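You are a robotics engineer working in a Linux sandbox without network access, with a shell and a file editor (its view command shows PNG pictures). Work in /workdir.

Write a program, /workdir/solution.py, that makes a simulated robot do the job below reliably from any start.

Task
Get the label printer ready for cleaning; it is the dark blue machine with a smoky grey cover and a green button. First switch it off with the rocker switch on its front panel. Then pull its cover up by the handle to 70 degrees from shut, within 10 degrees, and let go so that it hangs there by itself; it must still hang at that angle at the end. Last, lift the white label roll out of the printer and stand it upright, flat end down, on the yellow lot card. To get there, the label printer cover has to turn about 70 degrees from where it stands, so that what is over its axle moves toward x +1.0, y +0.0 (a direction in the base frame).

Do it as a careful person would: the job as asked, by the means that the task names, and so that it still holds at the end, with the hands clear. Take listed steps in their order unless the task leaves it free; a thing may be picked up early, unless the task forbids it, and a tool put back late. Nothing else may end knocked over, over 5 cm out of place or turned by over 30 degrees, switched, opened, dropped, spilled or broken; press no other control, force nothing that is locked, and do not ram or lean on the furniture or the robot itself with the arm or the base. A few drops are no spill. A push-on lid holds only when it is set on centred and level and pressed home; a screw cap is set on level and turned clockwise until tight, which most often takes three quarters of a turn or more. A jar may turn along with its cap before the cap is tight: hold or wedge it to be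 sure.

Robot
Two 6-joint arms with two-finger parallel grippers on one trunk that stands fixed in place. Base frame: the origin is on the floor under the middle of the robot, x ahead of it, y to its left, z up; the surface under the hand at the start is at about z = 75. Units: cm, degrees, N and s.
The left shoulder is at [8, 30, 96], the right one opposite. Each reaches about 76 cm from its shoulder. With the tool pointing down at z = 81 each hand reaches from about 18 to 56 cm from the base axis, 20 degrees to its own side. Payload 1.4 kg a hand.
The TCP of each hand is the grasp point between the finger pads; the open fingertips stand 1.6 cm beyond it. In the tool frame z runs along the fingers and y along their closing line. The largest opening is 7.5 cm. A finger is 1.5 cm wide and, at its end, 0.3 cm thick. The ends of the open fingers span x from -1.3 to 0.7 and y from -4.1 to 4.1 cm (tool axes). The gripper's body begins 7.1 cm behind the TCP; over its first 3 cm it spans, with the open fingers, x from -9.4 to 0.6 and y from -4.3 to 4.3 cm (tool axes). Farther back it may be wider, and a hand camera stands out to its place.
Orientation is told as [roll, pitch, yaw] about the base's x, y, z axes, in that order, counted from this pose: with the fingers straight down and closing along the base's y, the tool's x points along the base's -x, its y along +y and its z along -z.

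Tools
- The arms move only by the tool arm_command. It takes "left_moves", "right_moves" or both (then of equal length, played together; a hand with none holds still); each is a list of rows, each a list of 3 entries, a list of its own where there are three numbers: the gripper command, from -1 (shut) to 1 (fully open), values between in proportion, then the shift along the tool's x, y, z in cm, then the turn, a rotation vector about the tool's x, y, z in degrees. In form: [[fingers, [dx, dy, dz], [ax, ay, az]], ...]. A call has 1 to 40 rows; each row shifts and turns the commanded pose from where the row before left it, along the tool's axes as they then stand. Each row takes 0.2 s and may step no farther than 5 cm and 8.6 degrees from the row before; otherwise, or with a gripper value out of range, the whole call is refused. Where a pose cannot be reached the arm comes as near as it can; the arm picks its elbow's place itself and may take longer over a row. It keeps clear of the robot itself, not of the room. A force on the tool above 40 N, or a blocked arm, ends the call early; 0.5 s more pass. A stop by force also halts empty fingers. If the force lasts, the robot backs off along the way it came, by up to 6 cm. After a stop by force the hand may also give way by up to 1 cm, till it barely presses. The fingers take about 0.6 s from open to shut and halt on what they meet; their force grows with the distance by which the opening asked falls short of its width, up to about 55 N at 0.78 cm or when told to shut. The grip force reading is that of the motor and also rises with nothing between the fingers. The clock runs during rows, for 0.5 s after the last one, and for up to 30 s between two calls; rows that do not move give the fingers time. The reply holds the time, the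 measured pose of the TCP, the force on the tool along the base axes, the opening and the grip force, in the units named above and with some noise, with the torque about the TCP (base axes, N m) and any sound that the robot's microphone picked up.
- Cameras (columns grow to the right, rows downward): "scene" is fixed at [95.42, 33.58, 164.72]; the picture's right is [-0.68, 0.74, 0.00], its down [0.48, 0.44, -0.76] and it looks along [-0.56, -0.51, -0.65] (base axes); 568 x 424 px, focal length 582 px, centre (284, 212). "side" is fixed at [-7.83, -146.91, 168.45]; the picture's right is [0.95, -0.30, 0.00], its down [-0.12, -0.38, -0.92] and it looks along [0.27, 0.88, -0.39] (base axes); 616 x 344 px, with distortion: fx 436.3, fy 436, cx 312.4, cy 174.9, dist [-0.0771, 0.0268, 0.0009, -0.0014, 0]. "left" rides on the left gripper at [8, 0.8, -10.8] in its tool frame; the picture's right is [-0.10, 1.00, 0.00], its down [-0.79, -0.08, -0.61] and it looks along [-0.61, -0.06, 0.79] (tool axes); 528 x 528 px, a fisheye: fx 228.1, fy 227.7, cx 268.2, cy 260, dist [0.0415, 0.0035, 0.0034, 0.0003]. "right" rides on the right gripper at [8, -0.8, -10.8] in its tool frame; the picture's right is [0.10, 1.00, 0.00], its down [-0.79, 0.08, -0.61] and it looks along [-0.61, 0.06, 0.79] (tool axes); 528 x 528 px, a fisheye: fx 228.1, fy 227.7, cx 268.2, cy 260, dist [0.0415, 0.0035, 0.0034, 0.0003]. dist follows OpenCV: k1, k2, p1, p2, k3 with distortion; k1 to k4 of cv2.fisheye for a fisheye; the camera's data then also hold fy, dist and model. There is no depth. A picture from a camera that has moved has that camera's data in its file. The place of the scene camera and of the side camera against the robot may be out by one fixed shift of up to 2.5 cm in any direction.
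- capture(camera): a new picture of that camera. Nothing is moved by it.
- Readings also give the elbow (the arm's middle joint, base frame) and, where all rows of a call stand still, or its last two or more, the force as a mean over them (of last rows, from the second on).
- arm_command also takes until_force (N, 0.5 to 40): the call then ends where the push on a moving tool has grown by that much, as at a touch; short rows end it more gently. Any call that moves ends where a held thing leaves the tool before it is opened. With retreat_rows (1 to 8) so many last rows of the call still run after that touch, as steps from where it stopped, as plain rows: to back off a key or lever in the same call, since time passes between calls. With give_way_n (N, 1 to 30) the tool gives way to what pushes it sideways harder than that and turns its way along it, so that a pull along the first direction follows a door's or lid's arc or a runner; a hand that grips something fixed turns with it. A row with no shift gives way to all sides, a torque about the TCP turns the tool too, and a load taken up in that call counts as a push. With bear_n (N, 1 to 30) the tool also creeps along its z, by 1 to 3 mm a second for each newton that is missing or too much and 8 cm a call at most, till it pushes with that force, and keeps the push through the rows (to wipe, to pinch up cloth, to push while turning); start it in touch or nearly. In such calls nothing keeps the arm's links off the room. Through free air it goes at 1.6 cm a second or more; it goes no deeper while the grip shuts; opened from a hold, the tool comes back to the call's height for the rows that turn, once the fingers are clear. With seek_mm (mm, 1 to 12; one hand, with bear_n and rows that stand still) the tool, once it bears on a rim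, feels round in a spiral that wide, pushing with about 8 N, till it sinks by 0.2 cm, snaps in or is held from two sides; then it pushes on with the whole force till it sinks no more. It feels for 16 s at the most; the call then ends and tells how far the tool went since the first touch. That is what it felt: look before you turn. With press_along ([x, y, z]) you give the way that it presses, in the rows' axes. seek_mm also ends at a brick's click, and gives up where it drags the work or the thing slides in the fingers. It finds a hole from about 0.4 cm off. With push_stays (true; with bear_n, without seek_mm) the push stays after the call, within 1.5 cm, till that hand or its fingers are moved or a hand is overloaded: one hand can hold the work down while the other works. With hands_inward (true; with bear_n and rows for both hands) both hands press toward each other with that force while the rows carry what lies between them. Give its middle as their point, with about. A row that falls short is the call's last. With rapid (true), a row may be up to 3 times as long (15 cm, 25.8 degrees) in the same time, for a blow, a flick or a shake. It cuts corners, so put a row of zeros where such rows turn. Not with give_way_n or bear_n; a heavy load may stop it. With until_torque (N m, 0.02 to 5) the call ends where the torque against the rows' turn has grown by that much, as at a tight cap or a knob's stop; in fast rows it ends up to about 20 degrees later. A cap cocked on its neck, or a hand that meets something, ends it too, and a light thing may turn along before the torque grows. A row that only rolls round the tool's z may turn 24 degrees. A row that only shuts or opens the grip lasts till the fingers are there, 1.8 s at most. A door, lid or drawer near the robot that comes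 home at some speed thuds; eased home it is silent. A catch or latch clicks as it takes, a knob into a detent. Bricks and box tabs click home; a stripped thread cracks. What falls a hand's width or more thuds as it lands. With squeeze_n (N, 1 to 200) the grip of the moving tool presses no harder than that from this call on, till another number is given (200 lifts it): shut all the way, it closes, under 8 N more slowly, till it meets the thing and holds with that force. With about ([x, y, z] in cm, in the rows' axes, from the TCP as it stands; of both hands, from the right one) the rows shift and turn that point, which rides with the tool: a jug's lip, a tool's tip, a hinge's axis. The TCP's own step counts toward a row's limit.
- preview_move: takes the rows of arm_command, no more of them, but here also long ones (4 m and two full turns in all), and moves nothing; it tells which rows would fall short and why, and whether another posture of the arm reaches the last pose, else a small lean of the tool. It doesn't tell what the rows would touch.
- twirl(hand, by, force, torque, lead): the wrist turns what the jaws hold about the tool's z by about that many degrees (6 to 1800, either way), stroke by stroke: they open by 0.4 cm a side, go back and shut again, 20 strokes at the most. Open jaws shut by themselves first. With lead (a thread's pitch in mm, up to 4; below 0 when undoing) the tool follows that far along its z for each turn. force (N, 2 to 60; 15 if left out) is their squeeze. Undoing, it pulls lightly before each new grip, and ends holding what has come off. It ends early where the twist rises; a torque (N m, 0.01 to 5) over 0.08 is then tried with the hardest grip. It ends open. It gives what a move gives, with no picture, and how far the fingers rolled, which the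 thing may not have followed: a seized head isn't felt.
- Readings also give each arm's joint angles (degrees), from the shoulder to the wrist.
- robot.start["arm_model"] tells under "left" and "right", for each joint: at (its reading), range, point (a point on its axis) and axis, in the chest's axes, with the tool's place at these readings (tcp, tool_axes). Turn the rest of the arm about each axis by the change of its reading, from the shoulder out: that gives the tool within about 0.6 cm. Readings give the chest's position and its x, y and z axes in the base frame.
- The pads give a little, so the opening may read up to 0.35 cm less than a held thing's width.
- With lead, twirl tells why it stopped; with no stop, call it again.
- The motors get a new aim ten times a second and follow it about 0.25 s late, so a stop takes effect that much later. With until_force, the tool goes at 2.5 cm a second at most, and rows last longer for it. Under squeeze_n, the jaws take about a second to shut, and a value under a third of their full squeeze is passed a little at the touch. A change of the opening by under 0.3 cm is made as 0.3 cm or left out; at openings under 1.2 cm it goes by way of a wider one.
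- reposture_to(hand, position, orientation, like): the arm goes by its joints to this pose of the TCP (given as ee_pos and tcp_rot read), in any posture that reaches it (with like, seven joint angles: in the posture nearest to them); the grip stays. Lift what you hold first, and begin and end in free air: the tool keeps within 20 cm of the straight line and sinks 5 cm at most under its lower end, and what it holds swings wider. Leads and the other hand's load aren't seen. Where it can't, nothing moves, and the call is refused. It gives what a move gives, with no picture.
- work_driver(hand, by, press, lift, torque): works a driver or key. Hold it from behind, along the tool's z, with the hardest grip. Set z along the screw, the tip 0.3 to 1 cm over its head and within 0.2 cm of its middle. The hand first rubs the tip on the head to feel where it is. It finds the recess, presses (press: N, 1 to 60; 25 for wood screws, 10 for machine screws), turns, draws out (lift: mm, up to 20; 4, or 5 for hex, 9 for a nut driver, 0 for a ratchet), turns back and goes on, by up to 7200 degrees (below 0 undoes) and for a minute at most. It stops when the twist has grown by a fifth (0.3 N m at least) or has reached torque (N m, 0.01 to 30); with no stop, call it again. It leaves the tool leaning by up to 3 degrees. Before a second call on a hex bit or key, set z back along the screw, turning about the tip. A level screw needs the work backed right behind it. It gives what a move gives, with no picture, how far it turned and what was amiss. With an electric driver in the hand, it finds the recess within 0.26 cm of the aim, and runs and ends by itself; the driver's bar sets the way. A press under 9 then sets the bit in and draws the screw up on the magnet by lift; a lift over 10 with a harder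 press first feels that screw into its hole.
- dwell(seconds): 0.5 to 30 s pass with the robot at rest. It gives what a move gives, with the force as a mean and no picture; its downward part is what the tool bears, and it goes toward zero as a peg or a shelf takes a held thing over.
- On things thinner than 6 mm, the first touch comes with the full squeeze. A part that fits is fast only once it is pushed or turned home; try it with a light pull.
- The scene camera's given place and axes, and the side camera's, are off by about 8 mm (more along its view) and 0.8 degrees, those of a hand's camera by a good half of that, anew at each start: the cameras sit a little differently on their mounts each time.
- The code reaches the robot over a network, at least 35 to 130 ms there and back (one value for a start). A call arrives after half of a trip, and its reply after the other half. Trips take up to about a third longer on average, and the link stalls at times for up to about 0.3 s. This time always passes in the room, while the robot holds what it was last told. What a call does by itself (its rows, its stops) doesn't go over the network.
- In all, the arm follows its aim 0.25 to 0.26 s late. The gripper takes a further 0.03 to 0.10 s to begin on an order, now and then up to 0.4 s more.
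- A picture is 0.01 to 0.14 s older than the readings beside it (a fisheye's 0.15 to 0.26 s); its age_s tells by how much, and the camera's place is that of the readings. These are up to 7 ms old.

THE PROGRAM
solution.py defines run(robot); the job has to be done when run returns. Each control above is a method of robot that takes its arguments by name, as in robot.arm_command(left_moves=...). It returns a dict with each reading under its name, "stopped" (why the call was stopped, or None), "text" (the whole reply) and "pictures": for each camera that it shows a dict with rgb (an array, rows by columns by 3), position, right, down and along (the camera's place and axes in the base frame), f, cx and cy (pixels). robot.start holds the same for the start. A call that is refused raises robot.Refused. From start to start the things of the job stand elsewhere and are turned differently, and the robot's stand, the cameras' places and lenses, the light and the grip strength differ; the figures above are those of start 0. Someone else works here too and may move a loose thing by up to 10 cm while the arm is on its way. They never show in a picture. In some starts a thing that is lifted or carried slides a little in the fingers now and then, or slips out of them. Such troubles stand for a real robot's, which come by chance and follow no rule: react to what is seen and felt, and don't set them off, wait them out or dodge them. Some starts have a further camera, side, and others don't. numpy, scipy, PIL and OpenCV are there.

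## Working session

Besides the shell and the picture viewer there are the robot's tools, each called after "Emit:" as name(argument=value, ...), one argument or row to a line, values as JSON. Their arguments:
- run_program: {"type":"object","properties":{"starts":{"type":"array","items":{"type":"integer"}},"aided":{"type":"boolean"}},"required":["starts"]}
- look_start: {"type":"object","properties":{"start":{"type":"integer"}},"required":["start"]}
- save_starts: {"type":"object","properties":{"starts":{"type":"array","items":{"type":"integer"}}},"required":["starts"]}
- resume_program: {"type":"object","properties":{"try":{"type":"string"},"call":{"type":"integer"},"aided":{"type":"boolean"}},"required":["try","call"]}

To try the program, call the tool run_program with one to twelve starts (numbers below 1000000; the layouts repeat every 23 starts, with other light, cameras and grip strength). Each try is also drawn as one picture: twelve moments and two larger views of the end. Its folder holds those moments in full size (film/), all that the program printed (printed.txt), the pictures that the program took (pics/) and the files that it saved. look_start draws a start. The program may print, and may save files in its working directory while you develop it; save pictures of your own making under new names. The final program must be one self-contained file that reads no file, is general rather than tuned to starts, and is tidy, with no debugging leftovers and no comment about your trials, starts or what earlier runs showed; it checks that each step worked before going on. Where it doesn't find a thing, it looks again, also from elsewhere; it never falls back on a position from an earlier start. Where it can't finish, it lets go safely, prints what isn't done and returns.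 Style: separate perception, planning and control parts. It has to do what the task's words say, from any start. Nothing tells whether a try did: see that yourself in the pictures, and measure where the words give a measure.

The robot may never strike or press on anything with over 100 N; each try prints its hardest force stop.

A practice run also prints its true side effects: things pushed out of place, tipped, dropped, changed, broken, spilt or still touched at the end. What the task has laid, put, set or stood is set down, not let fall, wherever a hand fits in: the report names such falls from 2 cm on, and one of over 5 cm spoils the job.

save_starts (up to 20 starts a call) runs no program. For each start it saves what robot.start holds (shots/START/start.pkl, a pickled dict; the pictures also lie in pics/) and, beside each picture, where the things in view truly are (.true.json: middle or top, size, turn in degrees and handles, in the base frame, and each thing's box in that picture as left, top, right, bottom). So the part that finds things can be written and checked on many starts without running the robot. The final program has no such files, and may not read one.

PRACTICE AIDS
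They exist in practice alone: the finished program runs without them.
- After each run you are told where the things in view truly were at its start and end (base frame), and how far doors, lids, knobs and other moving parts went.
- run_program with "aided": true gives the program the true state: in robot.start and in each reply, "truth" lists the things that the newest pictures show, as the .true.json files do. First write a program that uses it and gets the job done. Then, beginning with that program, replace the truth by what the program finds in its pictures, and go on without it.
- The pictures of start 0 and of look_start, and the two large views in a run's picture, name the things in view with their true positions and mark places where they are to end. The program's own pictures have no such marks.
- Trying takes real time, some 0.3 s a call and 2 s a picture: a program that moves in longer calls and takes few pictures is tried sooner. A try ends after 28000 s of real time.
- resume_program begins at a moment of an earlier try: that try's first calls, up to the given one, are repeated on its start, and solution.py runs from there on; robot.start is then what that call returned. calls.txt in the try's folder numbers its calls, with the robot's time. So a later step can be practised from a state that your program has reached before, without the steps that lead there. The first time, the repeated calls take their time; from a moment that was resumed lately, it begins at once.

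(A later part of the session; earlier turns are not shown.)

```bash
cd /workdir && ls && wc -l fin/* && cat fin/4_ctl.py
```

```text
D2.pkl
__pycache__
ba.py
ba2.py
c1.py
c2.py
c3.py
c4.py
c5.py
c6.py
c7.py
c8.py
c9.py
cam.py
dbg.py
dev.py
drop.py
ds.sh
dv.py
e1.py
e2.py
e3.py
e4.py
e5.py
e6.py
e7.py
e8.py
e9.py
ed.py
f1.py
fin
fit1.pkl
fit2.pkl
fit3.pkl
g1.py
g2.py
gr.py
k1.py
k2.py
keep
key.sh
lg.sh
lib0.py
lib1.py
mk.sh
mont.py
p1.py
p2.py
pics
probe.py
r1.py
r10.py
r2.py
r3.py
r4.py
r5.py
r6.py
r7.py
r8.py
r9.py
res.py
rr.sh
runs
shots
solution.py
src
start0
summ.py
t1.py
t2.py
t3.py
tail.py
v
x_ctl.py
x_dbg.py
  203 fin/1_geom.py
  506 fin/2_perc.py
  175 fin/3_plan.py
  527 fin/4_ctl.py
 1411 total


# ==================================================================================================
# Control
# ==================================================================================================

class Trouble(Exception):
    """A step cannot be finished."""


class Arm:
    """The right arm and its camera. Poses are true ones, in the printer's frame once that is known."""

    def __init__(self, robot):
        self.robot, self.reply = robot, robot.start
        self.kinematics = Kinematics(robot.start, "right")
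        self.calibration = Calibration(self.kinematics)
        self.mount = self.reading.inverse() @ Picture(robot.start["pictures"]["right"]).reported
        self.told, self.told_opening = self.reading, FULL_OPENING
        self.lead = NONE  # how far the command has to lie beyond a goal, for the joints' friction

    @property
    def reading(self):
        axes = Rotation.from_euler("xyz", self.reply["right_tcp_rot"], degrees=True).as_matrix() @ TOOL_DOWN
        return Pose(self.reply["right_ee_pos"], axes)

    @property
    def joints(self):
        return np.array(self.reply["right_joint angles"], float)[self.kinematics.used]

    @property
    def pose(self):
        return self.calibration.true_pose(self.reading, self.joints)

    @property
    def opening(self):
        return self.reply["right_gripper_width"]

    @property
    def clicked(self):
        return "click" in self.reply["text"]

    def _commands(self, way, force=NONE):
        commands, joints = [], self.joints
        for pose in way:
            command, joints = self.calibration.command_for(pose, joints, force)
            commands.append(command)
        return commands

    def _rows(self, commands, pace, turn_pace):
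        rows, pose, fingers = [], self.told, min(1.0, 2 * self.told_opening / FULL_OPENING - 1)
        for command in commands:
            shift, swing = command.p - pose.p, turn_vector(pose.R.T @ command.R)
            count = int(max(np.linalg.norm(shift) / pace, np.linalg.norm(swing) / turn_pace)) + 1
            for _ in range(count):
                rows.append([fingers, (pose.R.T @ shift / count).tolist(), (swing / count).tolist()])
                pose = Pose(pose.p + shift / count, pose.R @ turn(swing / count))
        return rows

    def _send(self, commands, pace, rest=1, **options):
        """Go through commanded poses at `pace` cm a row; False if the arm was stopped or fell short."""
        rows = self._rows(commands + commands[-1:] * rest, pace, min(7.0, 4 * pace))
        for first in range(0, len(rows), 40):
            self.reply = self.robot.arm_command(right_moves=rows[first:first + 40], **options)
            if self.reply["stopped"] or "out of reach" in self.reply["text"]:
                self.told, self.lead = self.reading, NONE
                return False
        self.told = commands[-1]
        return True

    def can_go(self, *way):
        """Whether these poses are in reach and clear of the robot's own body."""
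        rows = self._rows(self._commands(way), 400, 180)
        return "fall short" not in self.robot.preview_move(right_moves=rows)["text"]

    def move(self, *way, opening=None, pace=3.0):
        """Go through the poses in free air; False if the arm was stopped or fell short."""
        if opening is not None:
            self.told_opening = opening
        arrived = self._send(self._commands(way), pace)
        self.lead = self._capped(way[-1].p - self.pose.p) if arrived else NONE
        return arrived

    def push(self, pose, force):
        """Aim for a pose nearby and push beyond it with `force`; False if the arm was stopped."""
        self.lead = NONE
        return self._send(self._commands([pose], force), 1.2)

    def step(self, pose, force=NONE):
        """One short, slow move with the lead as it stands."""
        return self._send(self._commands([pose.shifted(self.lead)], force), 0.6)

    def creep(self, pose, stride=1.0, tries=3):
        """Go straight to a pose in short steps, learning the lead on the way; returns the distance left."""
        start = self.pose
        count = int(np.linalg.norm(pose.p - start.p) / stride) + 1
        for k in range(1, count + tries + 1):
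            goal = start.toward(pose, min(1.0, k / count))
            if not self.step(goal):
                break
            miss = goal.p - self.pose.p
            if k >= count and np.linalg.norm(miss) < 0.2:
                break
            self.lead = self._capped(self.lead + 0.6 * miss)
        return np.linalg.norm(pose.p - self.pose.p)

    @staticmethod
    def _capped(lead):
        return lead / max(1.0, np.linalg.norm(lead) / 1.8)

    def sink(self, depth):
        """Go down by at most `depth`, until something bears the hand, and take the pressure off again."""
        start, heights = self.pose, []
        for drop in np.arange(0.4, depth, 0.4):
            moved = self.step(start.shifted(-drop * Z))
            heights.append(self.pose.p[2])
            if not moved or len(heights) > 3 and heights[-4] - heights[-1] < 0.45:
                break
        self.step(start.shifted((self.pose.p[2] - start.p[2] - 0.2) * Z))

    def grip(self, opening, squeeze=200):
        self.told_opening = opening
        self._send([self.told], 1.0, rest=4, squeeze_n=squeeze)

    def look(self):
        picture = Picture(self.robot.capture(camera="right")["pictures"]["right"])
        return View.past_gripper(picture, self.mount, self.opening).seen_from(self.pose @ self.mount)

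    def learn(self, camera):
        self.calibration.learn(self.reading, self.joints, camera @ self.mount.inverse())


class Job:
    """The steps of the job, each checked by the camera, and what is known about the things so far."""

    def __init__(self, robot):
        self.arm = Arm(robot)
        self.cover = 0.0  # the cover's angle
        self.card = None  # the card's pose where it was last seen
        self.held = None  # the roll's pose in the hand while it is held

    def go(self, *way, **options):
        if not self.arm.move(*way, **options) and np.linalg.norm(self.arm.pose.p - way[-1].p) > 3:
            raise Trouble("the arm did not get where it had to go")

    def reach(self, *way, **options):
        """Go through poses that may lie at the limit of the arm's reach."""
        self.go(*(within_reach(self.arm.calibration, pose) for pose in way), **options)

    def look(self):
        """A new view and whether the printer showed in it; if so, the hand's pose is corrected by it."""
        view = self.arm.look()
        if self.held is not None:
            view = view.without((self.arm.pose @ self.held).outward(roll_hull(0.3)))
        camera = locate_camera(view, shut=self.cover < 3)
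        if camera is None:
            return view, False
        self.arm.learn(camera)
        return view.seen_from(camera), True

    def look_at_printer(self, pose, **options):
        """Go to a pose and get a view that shows the printer, from there or from farther back."""
        for distance in (0, 3, 6):
            self.go(pose.backed(distance), **options)
            view, located = self.look()
            if located:
                return view
        raise Trouble("the printer was lost from sight")

    # ---- Getting its bearings

    def find_bearings(self):
        arm = self.arm
        above = Pose(arm.pose.p + (-4, 0, 9), attitude(90))
        self.go(above, opening=3.5)
        for pose in FINGER_VIEWS:
            self.go(pose)
            mount = measure_mount(arm.look().picture, arm.mount, arm.opening)
            if mount is not None:
                arm.mount = mount
                break
        self.go(above)
        for pose in SEARCH_VIEWS:
            self.go(pose)
            view = arm.look()
            printer = find_printer(view)
            if printer is not None:
                arm.calibration.place_printer(printer)
                arm.learn(printer.inverse() @ view.camera)
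                return
        raise Trouble("the printer was not found")

    # ---- The switch

    def switch_off(self):
        pushes = 0
        while display_is_lit(self.look_at_printer(switch_pose(3, 5), opening=0)):
            if pushes == 4:
                raise Trouble("the display stays lit")
            self.push_switch(out=1.3 - 0.15 * pushes)
            pushes += 1

    def push_switch(self, out):
        """Set the fingertip behind the lever and push it down the panel, harder and harder, until it clicks."""
        arm = self.arm
        self.go(switch_pose(2.8, out + 0.4), pace=1.0)
        self.look()
        arm.creep(switch_pose(2.0, out), tries=2)
        arm.creep(switch_pose(1.0, out), tries=0)
        for force in range(2, 33, 2):
            up, rise = (arm.pose.p - switch_pose(0, out).p) @ np.column_stack([SLOPE, FACING])
            way = unit(-SLOPE - np.clip(0.1 + 0.8 * (rise - 0.3), 0.08, 0.35) * FACING)
            if up < -1.3 or not arm.push(switch_pose(min(0.8, up - 0.2), out), force * way):
                break
            if arm.clicked and force > 2:
                break
        arm.move(switch_pose(0.5, 1.3), pace=1.5)
        self.go(switch_pose(1.5, 3))

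    # ---- The cover

    def raise_cover(self):
        """Bring the cover to its angle, unless it is seen to hang there."""
        for _ in range(4):
            if self.cover > 0 and abs(self.check_cover() - COVER_GOAL) < 5:
                return
            self.go(Pose((-4, 0, 20 + self.cover / 7), attitude(30)), opening=3)
            if self.take_handle():
                self.swing_cover()
            self.leave_handle()
        raise Trouble("the cover does not stay at its angle")

    def check_cover(self):
        """Measure the cover's angle; where its handle shows from nowhere, it is taken to be shut."""
        for pose in (FRONT_VIEW, Pose((1, 0, 29), attitude(20, 0, 90)), FRONT_VIEW.shifted((-2, -8, -3))):
            self.go(pose, opening=FULL_OPENING)
            angle = measure_cover(self.look()[0])
            if angle is not None:
                break
        self.cover = angle or 0.0
        return self.cover

    def take_handle(self):
        grasp = handle_pose(self.cover)
        for distance in (7, 3.5):
            self.go(grasp.backed(distance))
            self.look()
        self.arm.creep(grasp, stride=1.2, tries=1)
        self.arm.grip(0, squeeze=25)
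        return self.holds_handle()

    def holds_handle(self):
        return 0.4 < self.arm.opening < 1.6

    def swing_cover(self):
        """Follow the handle's arc, adding force for as long as the cover lags behind."""
        arm, force = self.arm, 0.0
        sense = np.sign(COVER_GOAL - self.cover)
        for _ in range(60):
            aim = self.cover + np.clip(COVER_GOAL + sense - self.cover, -3, 3)
            moved = arm.push(handle_pose(aim), force * opening_way(aim))
            self.cover = max(0.0, handle_angle(arm.pose))
            force += 0.5 * (aim - self.cover)
            if not (moved and self.holds_handle()) or abs(force) > 36 or sense * (COVER_GOAL - self.cover) < 0.7:
                break
        arm.push(arm.pose, NONE)

    def leave_handle(self):
        """Draw the open fingers off the bar, a little upward because the arm sags as it comes back."""
        arm = self.arm
        arm.grip(3)
        arm.creep(arm.pose.backed(3).shifted(0.8 * Z), stride=0.8, tries=0)
        self.go(arm.pose.backed(5).shifted(Z), pace=1.5)
        self.go(Pose((0, 0, arm.pose.p[2]), attitude(15, 0, 90)))

    # ---- Finding the roll and the card

    def views(self, poses):
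        for pose in poses:
            self.reach(pose, opening=FULL_OPENING)
            yield self.look()[0]

    def sees_card(self, view):
        card = find_card(view, *TABLE_AREA)
        self.card = card or self.card
        return card is not None

    def search_printer(self):
        for view in self.views(BAY_VIEWS):
            for find, area, floor in ((find_roll, BAY_AREA, BAY_FLOOR), (find_roll, RIM_AREA, RIM_HEIGHT),
                                      (find_fallen_roll, BAY_AREA, BAY_FLOOR)):
                roll = find(view, *area, floor)
                if roll is not None:
                    return roll
        return None

    def search_table(self):
        standing = None
        for view in self.views(TABLE_VIEWS):
            roll = find_roll(view, *TABLE_AREA, TABLE)
            if roll is not None:
                standing = roll
                if self.sees_card(view.without(roll + roll_hull(0.1))):
                    break
            elif standing is None:
                fallen = find_fallen_roll(view, *TABLE_AREA, TABLE)
                if fallen is not None:
                    return fallen
        return standing

    def search_roll(self, on_table):
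        """The middle of the standing roll's top, looked for on the table first or in the printer first.

        A roll that has fallen on its side is tipped upright."""
        for _ in range(7):
            for search in (self.search_table, self.search_printer)[::1 if on_table else -1]:
                roll = search()
                if roll is not None:
                    break
            else:
                raise Trouble("the roll is seen neither in the printer nor on the table")
            if not isinstance(roll, Pose):
                return roll
            on_table = roll.p[2] < BAY_FLOOR
            self.right_roll(roll, on_table)
        raise Trouble("the roll has fallen on its side and does not come upright")

    def look_again(self, roll):
        """The roll's place from close by, or None if it is no longer about where it was."""
        around = np.array([-1.0, 1.0])
        seen = find_roll(self.look()[0], roll[0] + around, roll[1] + around, roll[2] - ROLL_HEIGHT)
        return seen if seen is not None and np.linalg.norm(seen - roll) < 1.8 else None

    # ---- Moving things with a fingertip

    def stroke_for(self, places):
        """Poses of the hand that lead the shut fingers' tip through places in the bay or over the table."""
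        arm = self.arm
        if places[0][2] > BAY_FLOOR:
            return plan_stroke(arm.calibration, arm.mount, self.cover, places)
        nearest = min(places, key=lambda place: place[0])
        heading = self.free_heading(lambda aim: tip_pose(nearest, 80, aim))
        return [tip_pose(place, 80, heading) for place in places]

    def rub(self, way):
        """Set the fingertip down at the first pose, draw it through the others with a light push, and raise it."""
        arm = self.arm
        arm.creep(way[0].shifted(0.3 * Z), stride=1.5)
        arm.step(way[0], -6 * Z)
        pull = 0.45 * unit((way[-1].p - way[0].p) * (1, 1, 0)) - Z
        for pose, force in zip(way, np.linspace(6, 4, len(way))):
            if not arm.step(pose, force * pull):
                break
        self.reach(arm.pose.shifted(8 * Z), pace=1.5)

    def right_roll(self, fallen, on_table):
        """Look at the fallen roll from close by, then give it one stroke toward standing."""
        area, around = EASY_TABLE_AREA if on_table else BAY_AREA, np.array([-1.0, 1.0])
        for _ in range(3):
            way = self.stroke_for(righting_places(fallen, area))
            self.reach(way[0].shifted(9 * Z - 4 * X), way[0].shifted(4 * Z), opening=0)
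            planned, (x, y, z) = fallen, fallen.p
            fallen = find_fallen_roll(self.look()[0], x + around, y + around, z - ROLL_RADIUS) or fallen
            if np.linalg.norm(fallen.p - planned.p) < 0.7 and abs(fallen.R[:, 2] @ planned.R[:, 2]) > 0.97:
                break
        self.rub([pose.shifted(fallen.p - planned.p) for pose in way])

    def drag(self, roll):
        arm = self.arm
        way = self.stroke_for(dragging_places(roll, arm.calibration.heading_to(roll)))
        self.reach(Pose((8, 0, 21), way[0].R), way[0].backed(6).shifted(Z), opening=0)
        seen = self.look_again(roll)
        if seen is not None:
            arm.creep(way[0].shifted(seen - roll).backed(2).shifted(0.5 * Z), stride=1.5)
            arm.creep(way[0].shifted(seen - roll), tries=1)
            for pose in way[1:]:
                arm.creep(pose, stride=1.2, tries=0)
        self.reach(arm.pose.shifted(3 * Z), Pose((7, 0, 21), arm.pose.R), pace=1.5)

    # ---- Moving the roll

    def move_roll(self):
        if not any(self.sees_card(view) for view in self.views(TABLE_VIEWS)):
            raise Trouble("the lot card was not found")
        roll = self.search_roll(on_table=False)
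        for _ in range(12):
            if roll[2] > BAY_FLOOR:
                self.fetch_from_printer(roll)
            else:
                self.fetch_from_table(roll)
            stood = self.held is not None and self.set_down()
            roll = self.search_roll(on_table=self.arm.pose.p[0] < FOOT[0])
            if stood and is_on_card(roll, self.card):
                return
        raise Trouble("the roll does not get onto the card")

    def fetch_from_printer(self, roll):
        """Lift the roll out, or else draw it nearer if the hand cannot yet pinch it."""
        arm = self.arm
        pinch = plan_pinch(arm.calibration, arm.mount, self.cover, roll)
        if pinch is None:
            self.drag(roll)
        elif self.pinch(roll, *pinch):
            roll = arm.pose.outward(self.held.p)
            if self.carry(*plan_lift(arm.calibration, roll, self.held), pace=1.0):
                self.carry(*(standing_pose(place, self.held, heading) for place, heading in WAY_OUT), pace=2.0)

    def fetch_from_table(self, roll):
        if self.pinch(roll, 52, self.free_heading(lambda aim: pinch_pose(roll, 52, aim).backed(3))):
            self.carry(self.arm.pose.shifted(7 * Z), pace=1.0)

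    def pinch(self, roll, dip, heading):
        """Pinch the roll's wall; where that fails, the hand is drawn back open."""
        arm = self.arm
        ready = pinch_pose(roll, dip, heading).backed(6).shifted(Z)
        self.reach(ready.shifted(4 * Z), ready, opening=PINCH_OPENING)
        roll = self.look_again(roll)
        if roll is not None:
            grasp = pinch_pose(roll, dip, heading)
            arm.creep(grasp.backed(2.5).shifted(0.3 * Z), stride=1.5)
            for least_opening in (1.9, 1.7):  # the deeper the finger sits in the core, the wider the grip
                if arm.creep(grasp, stride=0.9, tries=1) > 1.0:
                    break
                arm.grip(0, squeeze=35)
                if least_opening < arm.opening < 3.0:
                    self.held = grasp.inverse() @ Pose(roll + turn(Z * heading) @ PINCH_DRIFT)
                    return True
                arm.grip(PINCH_OPENING)
        self.reach(ready, ready.shifted(4 * Z), pace=1.5)
        return False

    def keeps_roll(self):
        """Whether the roll is still in the fingers; if not, the hand opens and backs off."""
        if self.arm.reply["stopped"]:
            self.arm.grip(0, squeeze=35)
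        if self.arm.opening < 1.0:
            self.held = None
            self.reach(self.arm.pose.shifted(5 * Z).backed(2), opening=PINCH_OPENING, pace=1.5)
        return self.held is not None

    def carry(self, *way, **options):
        """Move with the roll; False if it has left the fingers."""
        for poses in (way, way[-1:]):
            arrived = self.arm.move(*poses, **options)
            if not self.keeps_roll():
                return False
            if arrived or np.linalg.norm(self.arm.pose.p - way[-1].p) < 2:
                return True
        raise Trouble("the arm was stopped while it carried the roll")

    def free_heading(self, pose_at):
        """The straightest heading at which the hand can work at pose_at(heading) on the table, clear of the robot."""
        for margin, headings in ((1.2, range(40, 77, 4)), (0.0, range(68, 93, 4))):
            for heading in headings:
                low = pose_at(heading).shifted(-margin * X - Z)
                if self.arm.can_go(low.shifted(11 * Z), low):
                    return heading
        raise Trouble("the place on the table is out of reach")

    def standing_on(self, place):
        """The hand's pose for the held roll to stand at a place on the table."""
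        return standing_pose(place, self.held, self.free_heading(lambda aim: standing_pose(place, self.held, aim)))

    def hover(self, height):
        """Hold the roll over the card and look at that again; True if it lies right below."""
        place = self.card.p
        return self.carry(self.standing_on(place).shifted(height * Z), pace=2.0) and \
            self.sees_card(self.look()[0]) and np.linalg.norm(self.card.p - place) < 2.5

    def set_down(self):
        """Stand the held roll on the card; False if it has left the fingers on the way."""
        for height in (6, 6, 13, 6):
            if self.held is None or self.hover(height) and height < 10:
                break
        if self.held is None:
            return False
        standing = self.standing_on(self.card.p)
        if not self.carry(standing.shifted(4 * Z), pace=1.0):
            return False
        self.arm.creep(standing.shifted(1.8 * Z))
        if not self.keeps_roll():
            return False
        self.arm.sink(4.5)
        self.release_roll()
        return True

    def release_roll(self):
        """Open the fingers and raise them out of the standing roll."""
        arm = self.arm
        arm.grip(PINCH_OPENING)
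        self.held, start = None, arm.pose
        arm.step(start.backed(1).shifted(2.5 * Z))
        self.reach(start.backed(2).shifted(10 * Z), pace=2.0)

    # ---- The end

    def let_go(self):
        """Put down or release whatever the hand holds, and draw it back."""
        arm = self.arm
        if self.held is not None:
            arm.sink(arm.pose.p[2] - TABLE)
            self.release_roll()
        else:
            arm.push(arm.pose, NONE)
            arm.grip(max(3.0, arm.opening))
            arm.move(arm.pose.backed(5), pace=1.0)


def run(robot):
    job = Job(robot)
    steps = [("finding the printer", job.find_bearings),
             ("switching the printer off", job.switch_off),
             ("raising the cover", job.raise_cover),
             ("standing the roll on the lot card", job.move_roll),
             ("making sure that the cover still hangs at its angle", job.raise_cover)]
    for number, (_, step) in enumerate(steps):
        try:
            step()
        except (Trouble, robot.Refused) as trouble:
            print("Stopped:", trouble)
            print("Not done:", "; ".join(name for name, _ in steps[number:]))
            try:
                job.let_go()
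            except (Trouble, robot.Refused) as more:
                print("The hand could not be drawn back:", more)
            return
    print("The printer is off, its cover hangs at %.0f degrees and the roll stands on the lot card." % job.cover)
```

```bash
cd /workdir && cat fin/3_plan.py; cat tail.py; cat res.py; cat drop.py; cat rr.sh; cat ds.sh
```

```text
# ==================================================================================================
# Planning
# ==================================================================================================

# Places to look from. The first two lists are in the base frame, the others in the printer's.
FINGER_VIEWS = [Pose((27, -42, 90), attitude(105)), Pose((30, -36, 92), attitude(112)),
                Pose((30, -24, 94), attitude(115, 20))]
SEARCH_VIEWS = [Pose((40, -12, 106), attitude(65)), Pose((36, -18, 104), attitude(60)),
                Pose((38, -35, 106), attitude(65, -10)), Pose((38, 5, 106), attitude(65, 25))]
FRONT_VIEW = Pose((-6, 0, 26), attitude(38))
BAY_VIEWS = [Pose((4, 0, 22), attitude(53)), Pose((-2, 0, 24), attitude(56)), Pose((6, 3, 22), attitude(52, 10, 50))]
TABLE_VIEWS = [Pose((-12, 0, 18), attitude(88, 10)), Pose((-13, 10, 16), attitude(84, 35)),
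               Pose((-11, -12, 18), attitude(88, 10))]

# Where the roll's middle and the card's may be: ranges in x and y.
BAY_AREA = (BAY_FRONT + ROLL_RADIUS, BAY_BACK - ROLL_RADIUS), (ROLL_RADIUS - BAY_SIDE, BAY_SIDE - ROLL_RADIUS)
RIM_AREA = (HEAD[0], BAY_FRONT), (-10, 10)
TABLE_AREA = (-32, -5), (-18, 24)
EASY_TABLE_AREA = (-25, -7), (-10, 16)

# The roll's way from the bay over the print head and down the panel: its foot's places and the hand's headings.
WAY_OUT = [(np.array([1.0, 0.0, RIM_HEIGHT + 4.5]), 15), (np.array([-9.5, 2.0, TABLE + 6]), 40)]

PINCH_OPENING, PINCH_OFFSET, PINCH_CHORD = 4.2, 2.5, 3.2
PINCH_DRIFT = np.array([0.6, -0.1, 0.0])  # the slanting pad shifts the roll this way as it grips
SPARE_REACH = 0.8
EASY_X = 15.3  # here the roll is best within reach and still free of the bay's front wall

# Lower and upper corners of the boxes that the hand has to stay out of.
PRINTER_BOXES = np.array([*BAY_WALLS, ((3.2, -3, 6.0), (7, 3, 7.4)), ((-3, -11, TABLE), (29.5, 11, BAY_FLOOR))])
COVER_BOX = np.array([((-20.5, -11.3, 0), (0, 11.3, 4))])


def switch_pose(up, out):
    """The shut fingers' tip in line with the switch, `up` the panel from its pivot and `out` from the panel."""
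    axes = attitude(50)
    return Pose(on_panel(np.mean(SWITCH[0]), up, out) - axes @ (FINGERTIP * (1, 0, 1)), axes)


def handle_pose(angle):
    """The hand round the handle's bar with the cover at `angle`."""
    axes = attitude(20 - 17 * angle / COVER_GOAL, 0, 90)
    return Pose(cover_frame(angle).outward(HANDLE), axes).backed(0.1)


def handle_angle(hand):
    """The cover's angle while the hand holds its bar."""
    return bearing((hand.p - HINGE)[[0, 2]] * (-1, 1)) - bearing(HANDLE[[0, 2]] * (-1, 1))


def opening_way(angle):
    return cover_frame(angle).R @ unit(np.cross(Y, HANDLE))


def pinch_pose(roll, dip, heading):
    """One finger in the roll's core and one outside its right wall, which keeps the hand clear of the robot later.

    The slanting finger goes in until it takes up a chord of PINCH_CHORD across the core."""
    axes, end = attitude(dip, heading), FINGER_WIDTH * np.sin(np.radians(dip))
    depth = (PINCH_CHORD - end) * np.tan(np.radians(dip))
    corner = roll + turn(Z * heading) @ (PINCH_CHORD / 2 - end, -PINCH_OFFSET, -depth)
    return Pose(corner - axes @ FINGER[0], axes)


def tip_pose(place, dip, heading, twist=0.0):
    """The shut fingers' tip at a place."""
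    axes = attitude(dip, heading, twist)
    return Pose(place - axes @ (0.3, 0, 1.6), axes)


def steepest_dip(calibration, pose_at, highest, lowest=15.0):
    """The steepest dip up to `highest` at which the arm reaches pose_at(dip)."""
    if calibration.reaches(pose_at(highest), SPARE_REACH):
        return highest
    while highest - lowest > 1:
        dip = (lowest + highest) / 2
        lowest, highest = (dip, highest) if calibration.reaches(pose_at(dip), SPARE_REACH) else (lowest, dip)
    return lowest


def within_reach(calibration, pose):
    """The pose, with the fingers raised as far toward level as it takes for the arm to reach it."""
    def leaned(lean):
        return pose.nudged(np.append(NONE, lean * unit(np.cross(Z, pose.R[:, 2]))))

    return leaned(steepest_dip(calibration, leaned, 0, -20))


def clearance(hand, opening, mount, cover):
    """The least distance of fingers, gripper, wrist and camera from the printer and its cover."""
    fingers = on_both_fingers(np.linspace(FINGER[0::2], FINGER[1::2], 8), opening).reshape(-1, 3)
    body = box_corners(np.linspace(-9.4, 0.6, 8), (-4.3, 0, 4.3), (-7.1, -8.6, -10.1))
    wrist = box_corners((-7.9, -0.9), (0,), (-12, -16, -20))
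    camera = mount.outward(box_corners((-1.6, 0, 1.6), (-1.25, 1.25), (-1.6, 0.7)))
    points = hand.outward(np.vstack([fingers, body, wrist, camera]))

    def distance(places, boxes):
        beyond = np.maximum(boxes[:, 0] - places[:, None], places[:, None] - boxes[:, 1])
        return np.min(np.linalg.norm(np.maximum(beyond, 0), axis=-1) + np.minimum(beyond.max(-1), 0))

    return min(distance(points, PRINTER_BOXES), distance(cover_frame(cover).inward(points), COVER_BOX))


def plan_pinch(calibration, mount, cover, roll):
    """(dip, heading) of the best pinch for a roll in the bay, or None if there is too little room."""
    least_room, least_dip = (0.7, 37) if roll[0] < EASY_X and abs(roll[1]) < 2 else (1.3, 41)
    best_merit, best = 0.0, None
    for heading in calibration.heading_to(roll) + np.arange(0, -25, -8):
        dip = steepest_dip(calibration, lambda d: pinch_pose(roll, d, heading), 54)
        room = clearance(pinch_pose(roll, dip, heading), PINCH_OPENING, mount, cover)
        merit = min(room, 2.2) + 0.08 * dip
        if room > least_room and dip > least_dip and merit > best_merit:
            best_merit, best = merit, (dip, heading)
    return best


def plan_stroke(calibration, mount, cover, places):
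    """Poses of the hand that lead the shut fingers' tip through places in the bay."""
    heading = calibration.heading_to(places[0])

    def way(twist):
        dips = [steepest_dip(calibration, lambda d: tip_pose(place, d, heading, twist), 55) for place in places]
        return [tip_pose(place, dip, heading, twist) for place, dip in zip(places, dips)]

    def merit(poses):
        """Room for the hand counts most, then that the camera is over the bay."""
        return min(clearance(pose, 0, mount, cover) for pose in poses) - 0.01 * abs(poses[0].outward(mount.p)[1])

    return max(way(90), way(-90), key=merit)


def dragging_places(roll, heading):
    """Places for a fingertip that hooks into the roll's core and draws it to where it can be pinched."""
    return np.linspace(roll, (EASY_X - 0.5, -0.15 * roll[1], roll[2]), 6) + turn(Z * heading) @ (0.8, 0, -0.8)


def righting_places(fallen, area):
    """Places for a fingertip on a fallen roll that tip it onto one end, or else first slide it back to make room.

    It is tipped back toward the printer's rim, from where it will have toppled."""
    low, high = np.transpose(area) + ((0.5,), (-0.5,))
    onward = np.sign(fallen.p[0] - RIM_FRONT) * X

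    def cost(choice):
        way, slide = choice
        lying_and_standing = (fallen.p + np.outer((-slide, ROLL_HEIGHT / 2 + ROLL_RADIUS - slide), way))[:, :2]
        outside = np.linalg.norm(lying_and_standing - np.clip(lying_and_standing, low, high), axis=1).sum()
        off_middle = np.linalg.norm(lying_and_standing[1] - (low + high) / 2)
        return outside + 0.02 * off_middle + 0.5 * (slide > 0) + 0.1 * slide + 9 * (way @ onward > 0.6)

    way, slide = min(((sense * fallen.R[:, 2], slide) for sense in (1, -1) for slide in range(9)), key=cost)
    edge, touch = fallen.p + ROLL_HEIGHT / 2 * way - ROLL_RADIUS * Z, 2 * ROLL_RADIUS * Z - 0.9 * way
    if slide:
        return edge + touch - np.outer(np.arange(slide + 2), way)
    arc = [turn(angle * np.cross(Z, way)) @ touch for angle in range(0, 50, 7)]
    return edge + np.array(arc + [6.3 * way + 6.5 * Z, 7.5 * way + 8 * Z])


def plan_lift(calibration, roll, held):
    """Poses of the hand that raise the roll out of the bay; `held` is its pose in the hand."""
    top = np.array([max(EASY_X, roll[0] - 2.5), 0.75 * roll[1], RIM_HEIGHT + ROLL_HEIGHT + 5])
    high = within_reach(calibration, Pose(top) @ held.inverse())
    return [(Pose(roll) @ held.inverse()).toward(high, 0.4), high]


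def standing_pose(place, held, heading):
    """The hand's pose, aimed along `heading`, for the roll that it holds to stand upright on `place`."""
    hand = held.inverse()
    return Pose(place + ROLL_HEIGHT * Z, turn(Z * (heading - bearing(hand.R[:, 2])))) @ hand


def is_on_card(roll, card):
    return np.all(np.abs(card.inward(roll)[:2]) < (1.3, 2.7))

ST={'mount': [[8.514922578462755, -0.48832150472562363, -11.153316932351766], [[0.10035156286848101, -0.7879560621950062, -0.6074988130687935], [0.9949520377378487, 0.07942458889565913, 0.06133659005893836], [-8.019448872067112e-05, -0.6105874046595582, 0.7919488713546784]]], 'values': [-0.0959355262244194, 0.1777252955295027, 0.384130165707489, -2.4080541320783766, -1.1180703027539645, 5.564580336242418, 50.03464705266362, -9.606264408893447, 80.8855757879321, 0.3294492010518509], 'sightings': [[[[39.96, -12.25, 106.14], [[-0.9070384882689306, -0.005695118426021563, 0.42100919992908287], [-0.0031661744721567164, 0.9999725047489322, 0.0067056010437905236], [-0.421035813367491, 0.004749249652335735, -0.907031580756544]]], [29.7, 15.6, 68.5, 73.8, 101.7, 27.2], [[-9.136010419283208, -1.369796199168089, 25.62986914155695], [[-0.8986139723317138, 0.08975165658465327, 0.4294619527624447], [0.11522351593788659, 0.9927704732521938, 0.03362036307845442], [-0.4233396628065144, 0.07969584417600344, -0.9024589200157224]]]], [[[45.51, -1.73, 88.19], [[-0.759137173365815, -0.07795884086016464, 0.646245441876305], [-0.10263937279439167, 0.9947184681525563, -0.0005729472980540162], [-0.6427876096865394, -0.06676517241775072, -0.7631294127377699]]], [41.8, 30.7, 93.2, 23.8, 115.5, 28.5], [[-3.905117735354043, 8.649157440199195, 7.281932179284935], [[-0.7555652804742167, -0.009141343925589476, 0.6550095745660166], [0.019784300153899245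, 0.9991280624622185, 0.036765422177832616], [-0.654774532499043, 0.040737582546439104, -0.7547256196518926]]]], [[[49.22, -1.35, 86.32], [[-0.7658221377830579, -0.07238260652486157, 0.6389657358216121], [-0.11855553067811521, 0.9925043111620568, -0.029661059832069493], [-0.6320293026648509, -0.09846801814497025, -0.7686631316614477]]], [39.5, 39.7, 82.9, 25.7, 115.5, 26.0], [[-0.3417030236800187, 9.145682528683356, 5.301852168830603], [[-0.7577159930921499, -0.006885950777455445, 0.6525481265732574], [-0.00039104731104035845, 0.999948939518387, 0.010097793722072358], [-0.6525843400621705, 0.007396082607938879, -0.7576799964811519]]]], [[[47.07, -1.93, 87.37], [[-0.7827003198492336, -0.07275954508858372, 0.618131262683267], [-0.1295751977006712, 0.9904316974203569, -0.04749021884412563], [-0.6087614290087208, -0.11726509004615707, -0.7846390387991966]]], [40.7, 36.0, 85.8, 29.0, 116.0, 27.3], [[-2.3526468884129255, 8.420022534066904, 6.228178929534796], [[-0.777004169063522, 0.0002813672264947379, 0.6294953868698254], [-0.008588151173394617, 0.9999020930812513, -0.011047529640451617], [-0.629436863328905, -0.013990178133876032, -0.7769256785551965]]]], [[[50.82, -9.27, 96.04], [[-0.0294927251546509, 0.36985088850002373, 0.9286229048643457], [0.9937133984857185, 0.1112267596878403, -0.012739293516802863], [-0.10799935570602287, 0.9224093062220733, -0.3708061635976369]]], [29.3, 12.3, 130.9, -28.5, 117.8, 95.4], [[1.1205821311796171, 0.577077286738664, 15.99789412918329], [[-0.013939895356506117, 0.3563933375755419, 0.9342320205651367], [0.999892815484238, 0.0007858451123206625, 0.014619849194328011], [0.004476255182083089, 0.934335684526298, -0.3563660923268652]]]], [[[53.65, -9.88, 94.54], [[-0.013869649697308417, 0.3698416269097789, 0.9289912829634097], [0.9932759356059393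, 0.11189221751129563, -0.029716113584229542], [-0.11493715049286674, 0.9223325336694639, -0.36890669385557007]]], [26.7, 18.8, 126.6, -31.1, 116.3, 94.2], [[3.85614210665942, -0.005122757905493103, 14.483539247017374], [[0.0003339246252643092, 0.3500727652722148, 0.9367224495596386], [0.9999983043483321, 0.0015795259011246207, -0.0009467831794652045], [-0.001811020376992938, 0.9367211773588728, -0.35007164422815196]]]], [[[43.36, -10.61, 107.02], [[-0.6197596002345546, -0.04631666926937119, 0.7834237704237068], [-0.10928033907444423, 0.9936247489926199, -0.027706780417935797], [-0.7771459614569709, -0.10278435842648871, -0.6208699785413815]]], [36.9, 3.7, 91.6, 40.2, 119.5, 19.1], [[-6.237919497520794, 0.11304040796545947, 26.15531445343709], [[-0.6037204733823098, 0.010830028019715474, 0.7971225128624408], [0.00970590550012309, 0.9999334610433093, -0.0062344915086716], [-0.7971369928798081, 0.003972905616950448, -0.603785417680401]]]], [[[37.49, -10.85, 99.47], [[-0.959476390673299, -0.2793036491761874, 0.0373433701934364], [-0.28057053144944805, 0.9592122415613978, -0.03452611360887376], [-0.026176948307873156, -0.043604440090704404, -0.9987058727081077]]], [30.8, 32.3, 59.3, 87.6, 92.8, 14.6], [[-11.607875427910539, 0.06411038266763991, 18.571445669007325], [[-0.9846438802724272, -0.1678657529207436, 0.0479324320101788], [-0.16789416817476727, 0.9857989482678873, 0.003461486217030245], [-0.047832806053602905, -0.004639244580696382, -0.9988445825426291]]]], [[[52.81, -10.45, 102.97], [[-0.8031634904708902, -0.08358565430895823, 0.5898659559326677], [-0.1200335878979352, 0.9925080531834545, -0.022796976605199533], [-0.5835412113561177, -0.0891134263718587, -0.8071793182987919]]], [26.8, 35.6, 50.3, 61.5, 106.6, 15.4], [[3.3818623197360296, 0.20874810732057897, 22.12747113210758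], [[-0.7931911901575619, -0.008190343007772194, 0.6089176086613415], [-0.007909293308677009, 0.9999637680411388, 0.0031473297134561543], [-0.6089213240935064, -0.002319673766485965, -0.7932272311121379]]]], [[[53.53, -10.44, 102.4], [[-0.8129001667089129, -0.08384865676437289, 0.5763355981747368], [-0.1229395915357305, 0.9919879625709467, -0.029081591211095846], [-0.5692795234308442, -0.09449489337076333, -0.8166954997605892]]], [26.4, 39.0, 45.7, 63.6, 106.4, 15.1], [[4.161598690234094, 0.17821913296307773, 21.446395130211556], [[-0.8041527779159771, -0.007056805234132519, 0.5943807796942171], [-0.011869603951189868, 0.9999207872317417, -0.004187094923118634], [-0.5943041496338891, -0.010422128464993342, -0.8041728402316254]]]]], 'model': {'arm_model': {'left': {'at': [0.05, 26.68, 0.0, 93.22, 59.85, 90.31, -0.29], 'range': [[-148.0, 173.0], [-88.0, 118.0], [0.0, 0.0], [2.0, 175.0], [-88.0, 88.0], [2.0, 178.0], [-118.0, 118.0]], 'point': [[6.0, 30.0, -4.09], [8.0, 30.0, 0.0], [8.0, 30.0, 0.0], [19.85, 29.98, 23.59], [44.08, 29.96, 16.58], [48.06, 29.96, 9.19], [44.13, 29.98, 5.65]], 'axis': [[0.0, 0.0, -1.0], [0.001, 1.0, 0.0], [0.0, 0.0, 0.0], [0.001, 1.0, 0.0], [0.001, 1.0, 0.0], [1.0, -0.001, 0.0043], [-0.0043, -0.0053, 1.0]], 'slides': [False, False, False, False, False, False, False], 'tcp': [39.79, 30.08, -7.47], 'tool_axes': [[-1.0, 0.0061, -0.0042], [0.006, 1.0, 0.0054], [0.0043, 0.0053, -1.0]]}, 'right': {'at': [0.42, 26.86, 0.0, 93.3, 60.03, 89.62, -0.31], 'range': [[-148.0, 173.0], [-88.0, 118.0], [0.0, 0.0], [2.0, 175.0], [-88.0, 88.0], [2.0, 178.0], [-118.0, 118.0]], 'point': [[6.0, -30.0, -4.09], [8.0, -29.98, 0.0], [8.0, -29.98, 0.0], [19.93, -29.9, 23.55], [44.12, -29.72, 16.43], [48.05, -29.69, 9.02], [44.09, -29.7, 5.5]], 'axis': [[0.0, 0.0, 1.0], [-0.0073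, 1.0, 0.0], [0.0, 0.0, 0.0], [-0.0073, 1.0, 0.0], [-0.0073, 1.0, 0.0], [-1.0, -0.0073, 0.0032], [-0.0033, 0.0065, -1.0]], 'slides': [False, False, False, False, False, False, False], 'tcp': [39.65, -29.67, -7.58], 'tool_axes': [[-0.9999, -0.0126, 0.0032], [-0.0126, 0.9999, 0.0066], [-0.0033, 0.0065, -1.0]]}}, 'chest position': [0.01, 0.01, 96.01], 'chest axes': [[1.0, 0.0, 0.0], [0.0, 1.0, 0.0], [0.0, 0.0, 1.0]]}}
class _Res:
    def __init__(s,r): s.r=r; s.start={**r.start,**r.capture(camera='right'),**ST['model']}
    def __getattr__(s,n): return getattr(s.r,n)
def run(robot):
    job=Job(_Res(robot)); a=job.arm; a.mount=Pose(*ST['mount']); a.calibration.values=np.array(ST['values'])
    a.calibration.sightings=[(Pose(*x),np.array(j),Pose(*y)) for x,j,y in ST['sightings']]; job.cover=69.5
    job.card=Pose((-19.8,3,TABLE),turn(Z*5)); _a=job.sees_card; N=[0]
    def _sc(v): N[0]+=1; return N[0]==1 or _a(v)
    job.sees_card=_sc
    try: job.move_roll(); job.raise_cover(); print('done')
    except Trouble as t: print('Trouble',t)
# usage: res.py RUN SHOT [cover] -> tail.py that goes on with the roll from that shot's state
import sys,pickle,base64,numpy as np
run,k=sys.argv[1],int(sys.argv[2])
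e=pickle.load(open(f'/workdir/runs/{run}/shot{k:03d}.pkl','rb'))
s0=pickle.load(open('/workdir/shots/0/start.pkl','rb'))
L=lambda x: x.tolist() if isinstance(x,np.ndarray) else [L(i) for i in x] if isinstance(x,(tuple,list)) else x
st=dict(mount=L(e['mount']),values=L(e['values']),sightings=L(e['sightings']),model={k:s0[k] for k in('arm_model','chest position','chest axes')})
open('/workdir/tail.py','w').write('''
ST=%r
class _Res:
    def __init__(s,r): s.r=r; s.start={**r.start,**r.capture(camera='right'),**ST['model']}
    def __getattr__(s,n): return getattr(s.r,n)
def run(robot):
    job=Job(_Res(robot)); a=job.arm; a.mount=Pose(*ST['mount']); a.calibration.values=np.array(ST['values'])
    a.calibration.sightings=[(Pose(*x),np.array(j),Pose(*y)) for x,j,y in ST['sightings']]; job.cover=69.5
    job.card=Pose((-19.8,3,TABLE),turn(Z*5)); _a=job.sees_card; N=[0]
    def _sc(v): N[0]+=1; return N[0]==1 or _a(v)
    job.sees_card=_sc
    try: job.move_roll(); job.raise_cover(); print('done')
    except Trouble as t: print('Trouble',t)
'''%st)
c=[l.split()[0] for l in open(f'/workdir/runs/{run}/calls.txt') if 'capture' in l]
print('call',c[k])

# practice only: lose the roll once on the way
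_run=run
class _Dropper:
    def __init__(s,robot):
        s.r=robot; s.start=robot.start; s.Refused=robot.Refused; s.job=None; s.gone=0.0; s.done=False
        rng=np.random.default_rng(int(abs(sum(robot.start['right_joint angles'])*1000+sum(robot.start['left_ee_pos'])*7777)))
        s.at=rng.uniform(*DROP_RANGE); log('DROP planned at %.1f'%s.at)
    def __getattr__(s,n): return getattr(s.r,n)
    def arm_command(s,right_moves,**k):
        if s.done or JOB[0].held is None: return s.r.arm_command(right_moves=right_moves,**k)
        for i,row in enumerate(right_moves):
            s.gone+=np.linalg.norm(row[1])
            if s.gone>s.at:
                s.done=True
                rows=right_moves[:i]+[[-0.05,r[1],r[2]] for r in right_moves[i:i+3]]
                s.r.arm_command(right_moves=rows,**k)
                r=dict(s.r.arm_command(right_moves=[[-1,[0,0,0],[0,0,0]]]*3)); r['stopped']='DROPPED the held thing left the tool'
                print('drop at %.1f'%s.at); return r
        return s.r.arm_command(right_moves=right_moves,**k)
JOB=[None]; DROP_RANGE=(14,38)
_init=Job.__init__
def _init1(s,robot): _init(s,robot); JOB[0]=s
Job.__init__=_init1
def run(robot): _run(_Dropper(robot))
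W=${W:-125} bash lg.sh $1 'right_roll' '== pinch' | grep -v '^ \[' | grep -v 'locate\|find_roll -> None\|stroke_for' | sed 's/switch -0.0  cover [0-9.]*//' | head -${2:-64}
# steps and true roll places after the drop
for r in "$@"; do echo "## $r"; sed -n '/DROPPED/,$p' runs/$r/log.txt | awk '/DROPPED/{print substr($0,1,48)} /^== (right_roll|drag|pinch|slide_card_home|release_roll)/{s=$2; if(s=="right_roll") s=s" "$3$4" "$6$7$8; printf "%s; ",s} /^  shot.*roll/{match($0,/roll \[[^]]*\] [^ ]*/); x=substr($0,RSTART+5,RLENGTH-5); gsub(/ +/," ",x); match($0,/card \[[^]]*\] [^ ]*/); c=substr($0,RSTART,RLENGTH); gsub(/ +/," ",c); if(x!=o) printf "\n  %s %s %s: ",$2,x,(c!=oc?c:""); o=x; oc=c} /force|out of reach/{printf "[STOP %s] ",$2}'; echo; done
```

Emit:
resume_program(
  try="035_start9",
  call=118,
  aided=true,
)

```text
start 9: the program ran to its end; ended at 306 s after 102 calls; force stops 0; side effects: none; picture: runs/036_start9/film.png
truly, at the start (base frame, cm): label printer power switch middle [48.2, -1.2, 82.8], turned to 50.0 degrees (shut 0.0, open 50.0); label printer cover middle [67.9, -10.0, 92.8], turned to -0.0 degrees (shut 0.0, open 100.0); lot card middle [29.0, -7.0, 75.0], turned -85.0 degrees; date coder heat switch middle [47.3, 34.0, 81.8], turned to -0.0 degrees (shut 0.0, open 50.0); check weigher power switch middle [49.2, -37.2, 82.8], turned to 50.0 degrees (shut 0.0, open 50.0); pre-inked stamp middle [35.0, -21.0, 78.9], turned -90.0 degrees; label printer print button middle [49.0, -17.8, 82.9], slid to -0.0 (shut 0.0, open 0.5); packing list middle [32.0, 20.0, 75.0], its own corners [[23.9, 10.0, 75.0], [38.6, 9.0, 75.0], [40.1, 30.0, 75.0], [25.4, 31.0, 75.0]], 100% lying open; sample pouch middle [32.0, 52.0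, 75.2]; check weigher tare button middle [50.0, -58.0, 82.9], slid to -0.0 (shut 0.0, open 0.5); check weigher pan middle [65.5, -48.0, 86.8], slid to -0.0 (shut -0.3, open 1.1); pouch sealer time dial middle [47.9, 62.0, 82.2], turned to 0.0 degrees (shut 0.0, open 120.0); date coder arm middle [70.0, 24.0, 105.8], turned to -0.0 degrees (shut 0.0, open 34.0); pouch sealer power switch middle [48.2, 69.5, 82.8], turned to 50.0 degrees (shut 0.0, open 50.0); sample pouch middle [32.0, 68.0, 75.2]; code scanner power switch middle [49.2, -72.0, 82.8], turned to 50.0 degrees (shut 0.0, open 50.0)
truly, at the end (base frame, cm): label printer power switch middle [47.3, -1.2, 81.8], turned to -0.0 degrees (shut 0.0, open 50.0); label printer cover middle [75.7, -10.0, 101.8], turned to 70.2 degrees (shut 0.0, open 100.0); started label roll middle [28.8, -6.9, 77.8], turned -15.0 degrees; lot card middle [29.1, -6.9, 75.0], turned -85.0 degrees; date coder heat switch middle [47.3, 34.0, 81.8], turned to -0.0 degrees (shut 0.0, open 50.0); packing list middle [32.0, 20.0, 75.0], its own corners [[23.9, 10.0, 75.0], [38.6, 9.0, 75.0], [40.1, 30.0, 75.0], [25.4, 31.0, 75.0]], 100% lying open; label printer print button middle [49.0, -17.8, 82.9], slid to -0.0 (shut 0.0, open 0.5); sample pouch middle [32.0, 52.0, 75.2]; pre-inked stamp middle [35.0, -21.0, 78.9], turned -90.0 degrees; pouch sealer time dial middle [47.9, 62.0, 82.2], turned to 0.0 degrees (shut 0.0, open 120.0); date coder arm middle [70.0, 24.0, 105.8], turned to -0.0 degrees (shut 0.0, open 34.0); check weigher power switch middle [49.2, -37.2, 82.8], turned to 50.0 degrees (shut 0.0, open 50.0); pouch sealer power switch middle [48.2, 69.5, 82.8], turned to 50.0 degrees (shut 0.0, open 50.0); sample pouch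 middle [32.0, 68.0, 75.2]
truly, parts that move: label printer power switch turns from 0 (shut) to 50 (open) degrees: 50 at the start, -0 to 50 on the way, -0 at the end; label printer cover turns from 0 (shut) to 100 (open) degrees: -0 at the start, -0 to 70.3 on the way, 70.2 at the end; date coder heat switch turns from 0 (shut) to 50 (open) degrees: -0 at the start, -0 to -0 on the way, -0 at the end; check weigher power switch turns from 0 (shut) to 50 (open) degrees: 50 at the start, 50 to 50 on the way, 50 at the end; label printer print button slides from 0 (shut) to 5 (open) mm: -0 at the start, -0 to -0 on the way, -0 at the end; check weigher tare button slides from 0 (shut) to 5 (open) mm: -0 at the start, -0 to -0 on the way, -0 at the end; check weigher pan slides from -3 (shut) to 11 (open) mm: -0 at the start, -0 to -0 on the way, -0 at the end; pouch sealer time dial turns from 0 (shut) to 120 (open) degrees: 0 at the start, 0 to 0 on the way, 0 at the end
done
```

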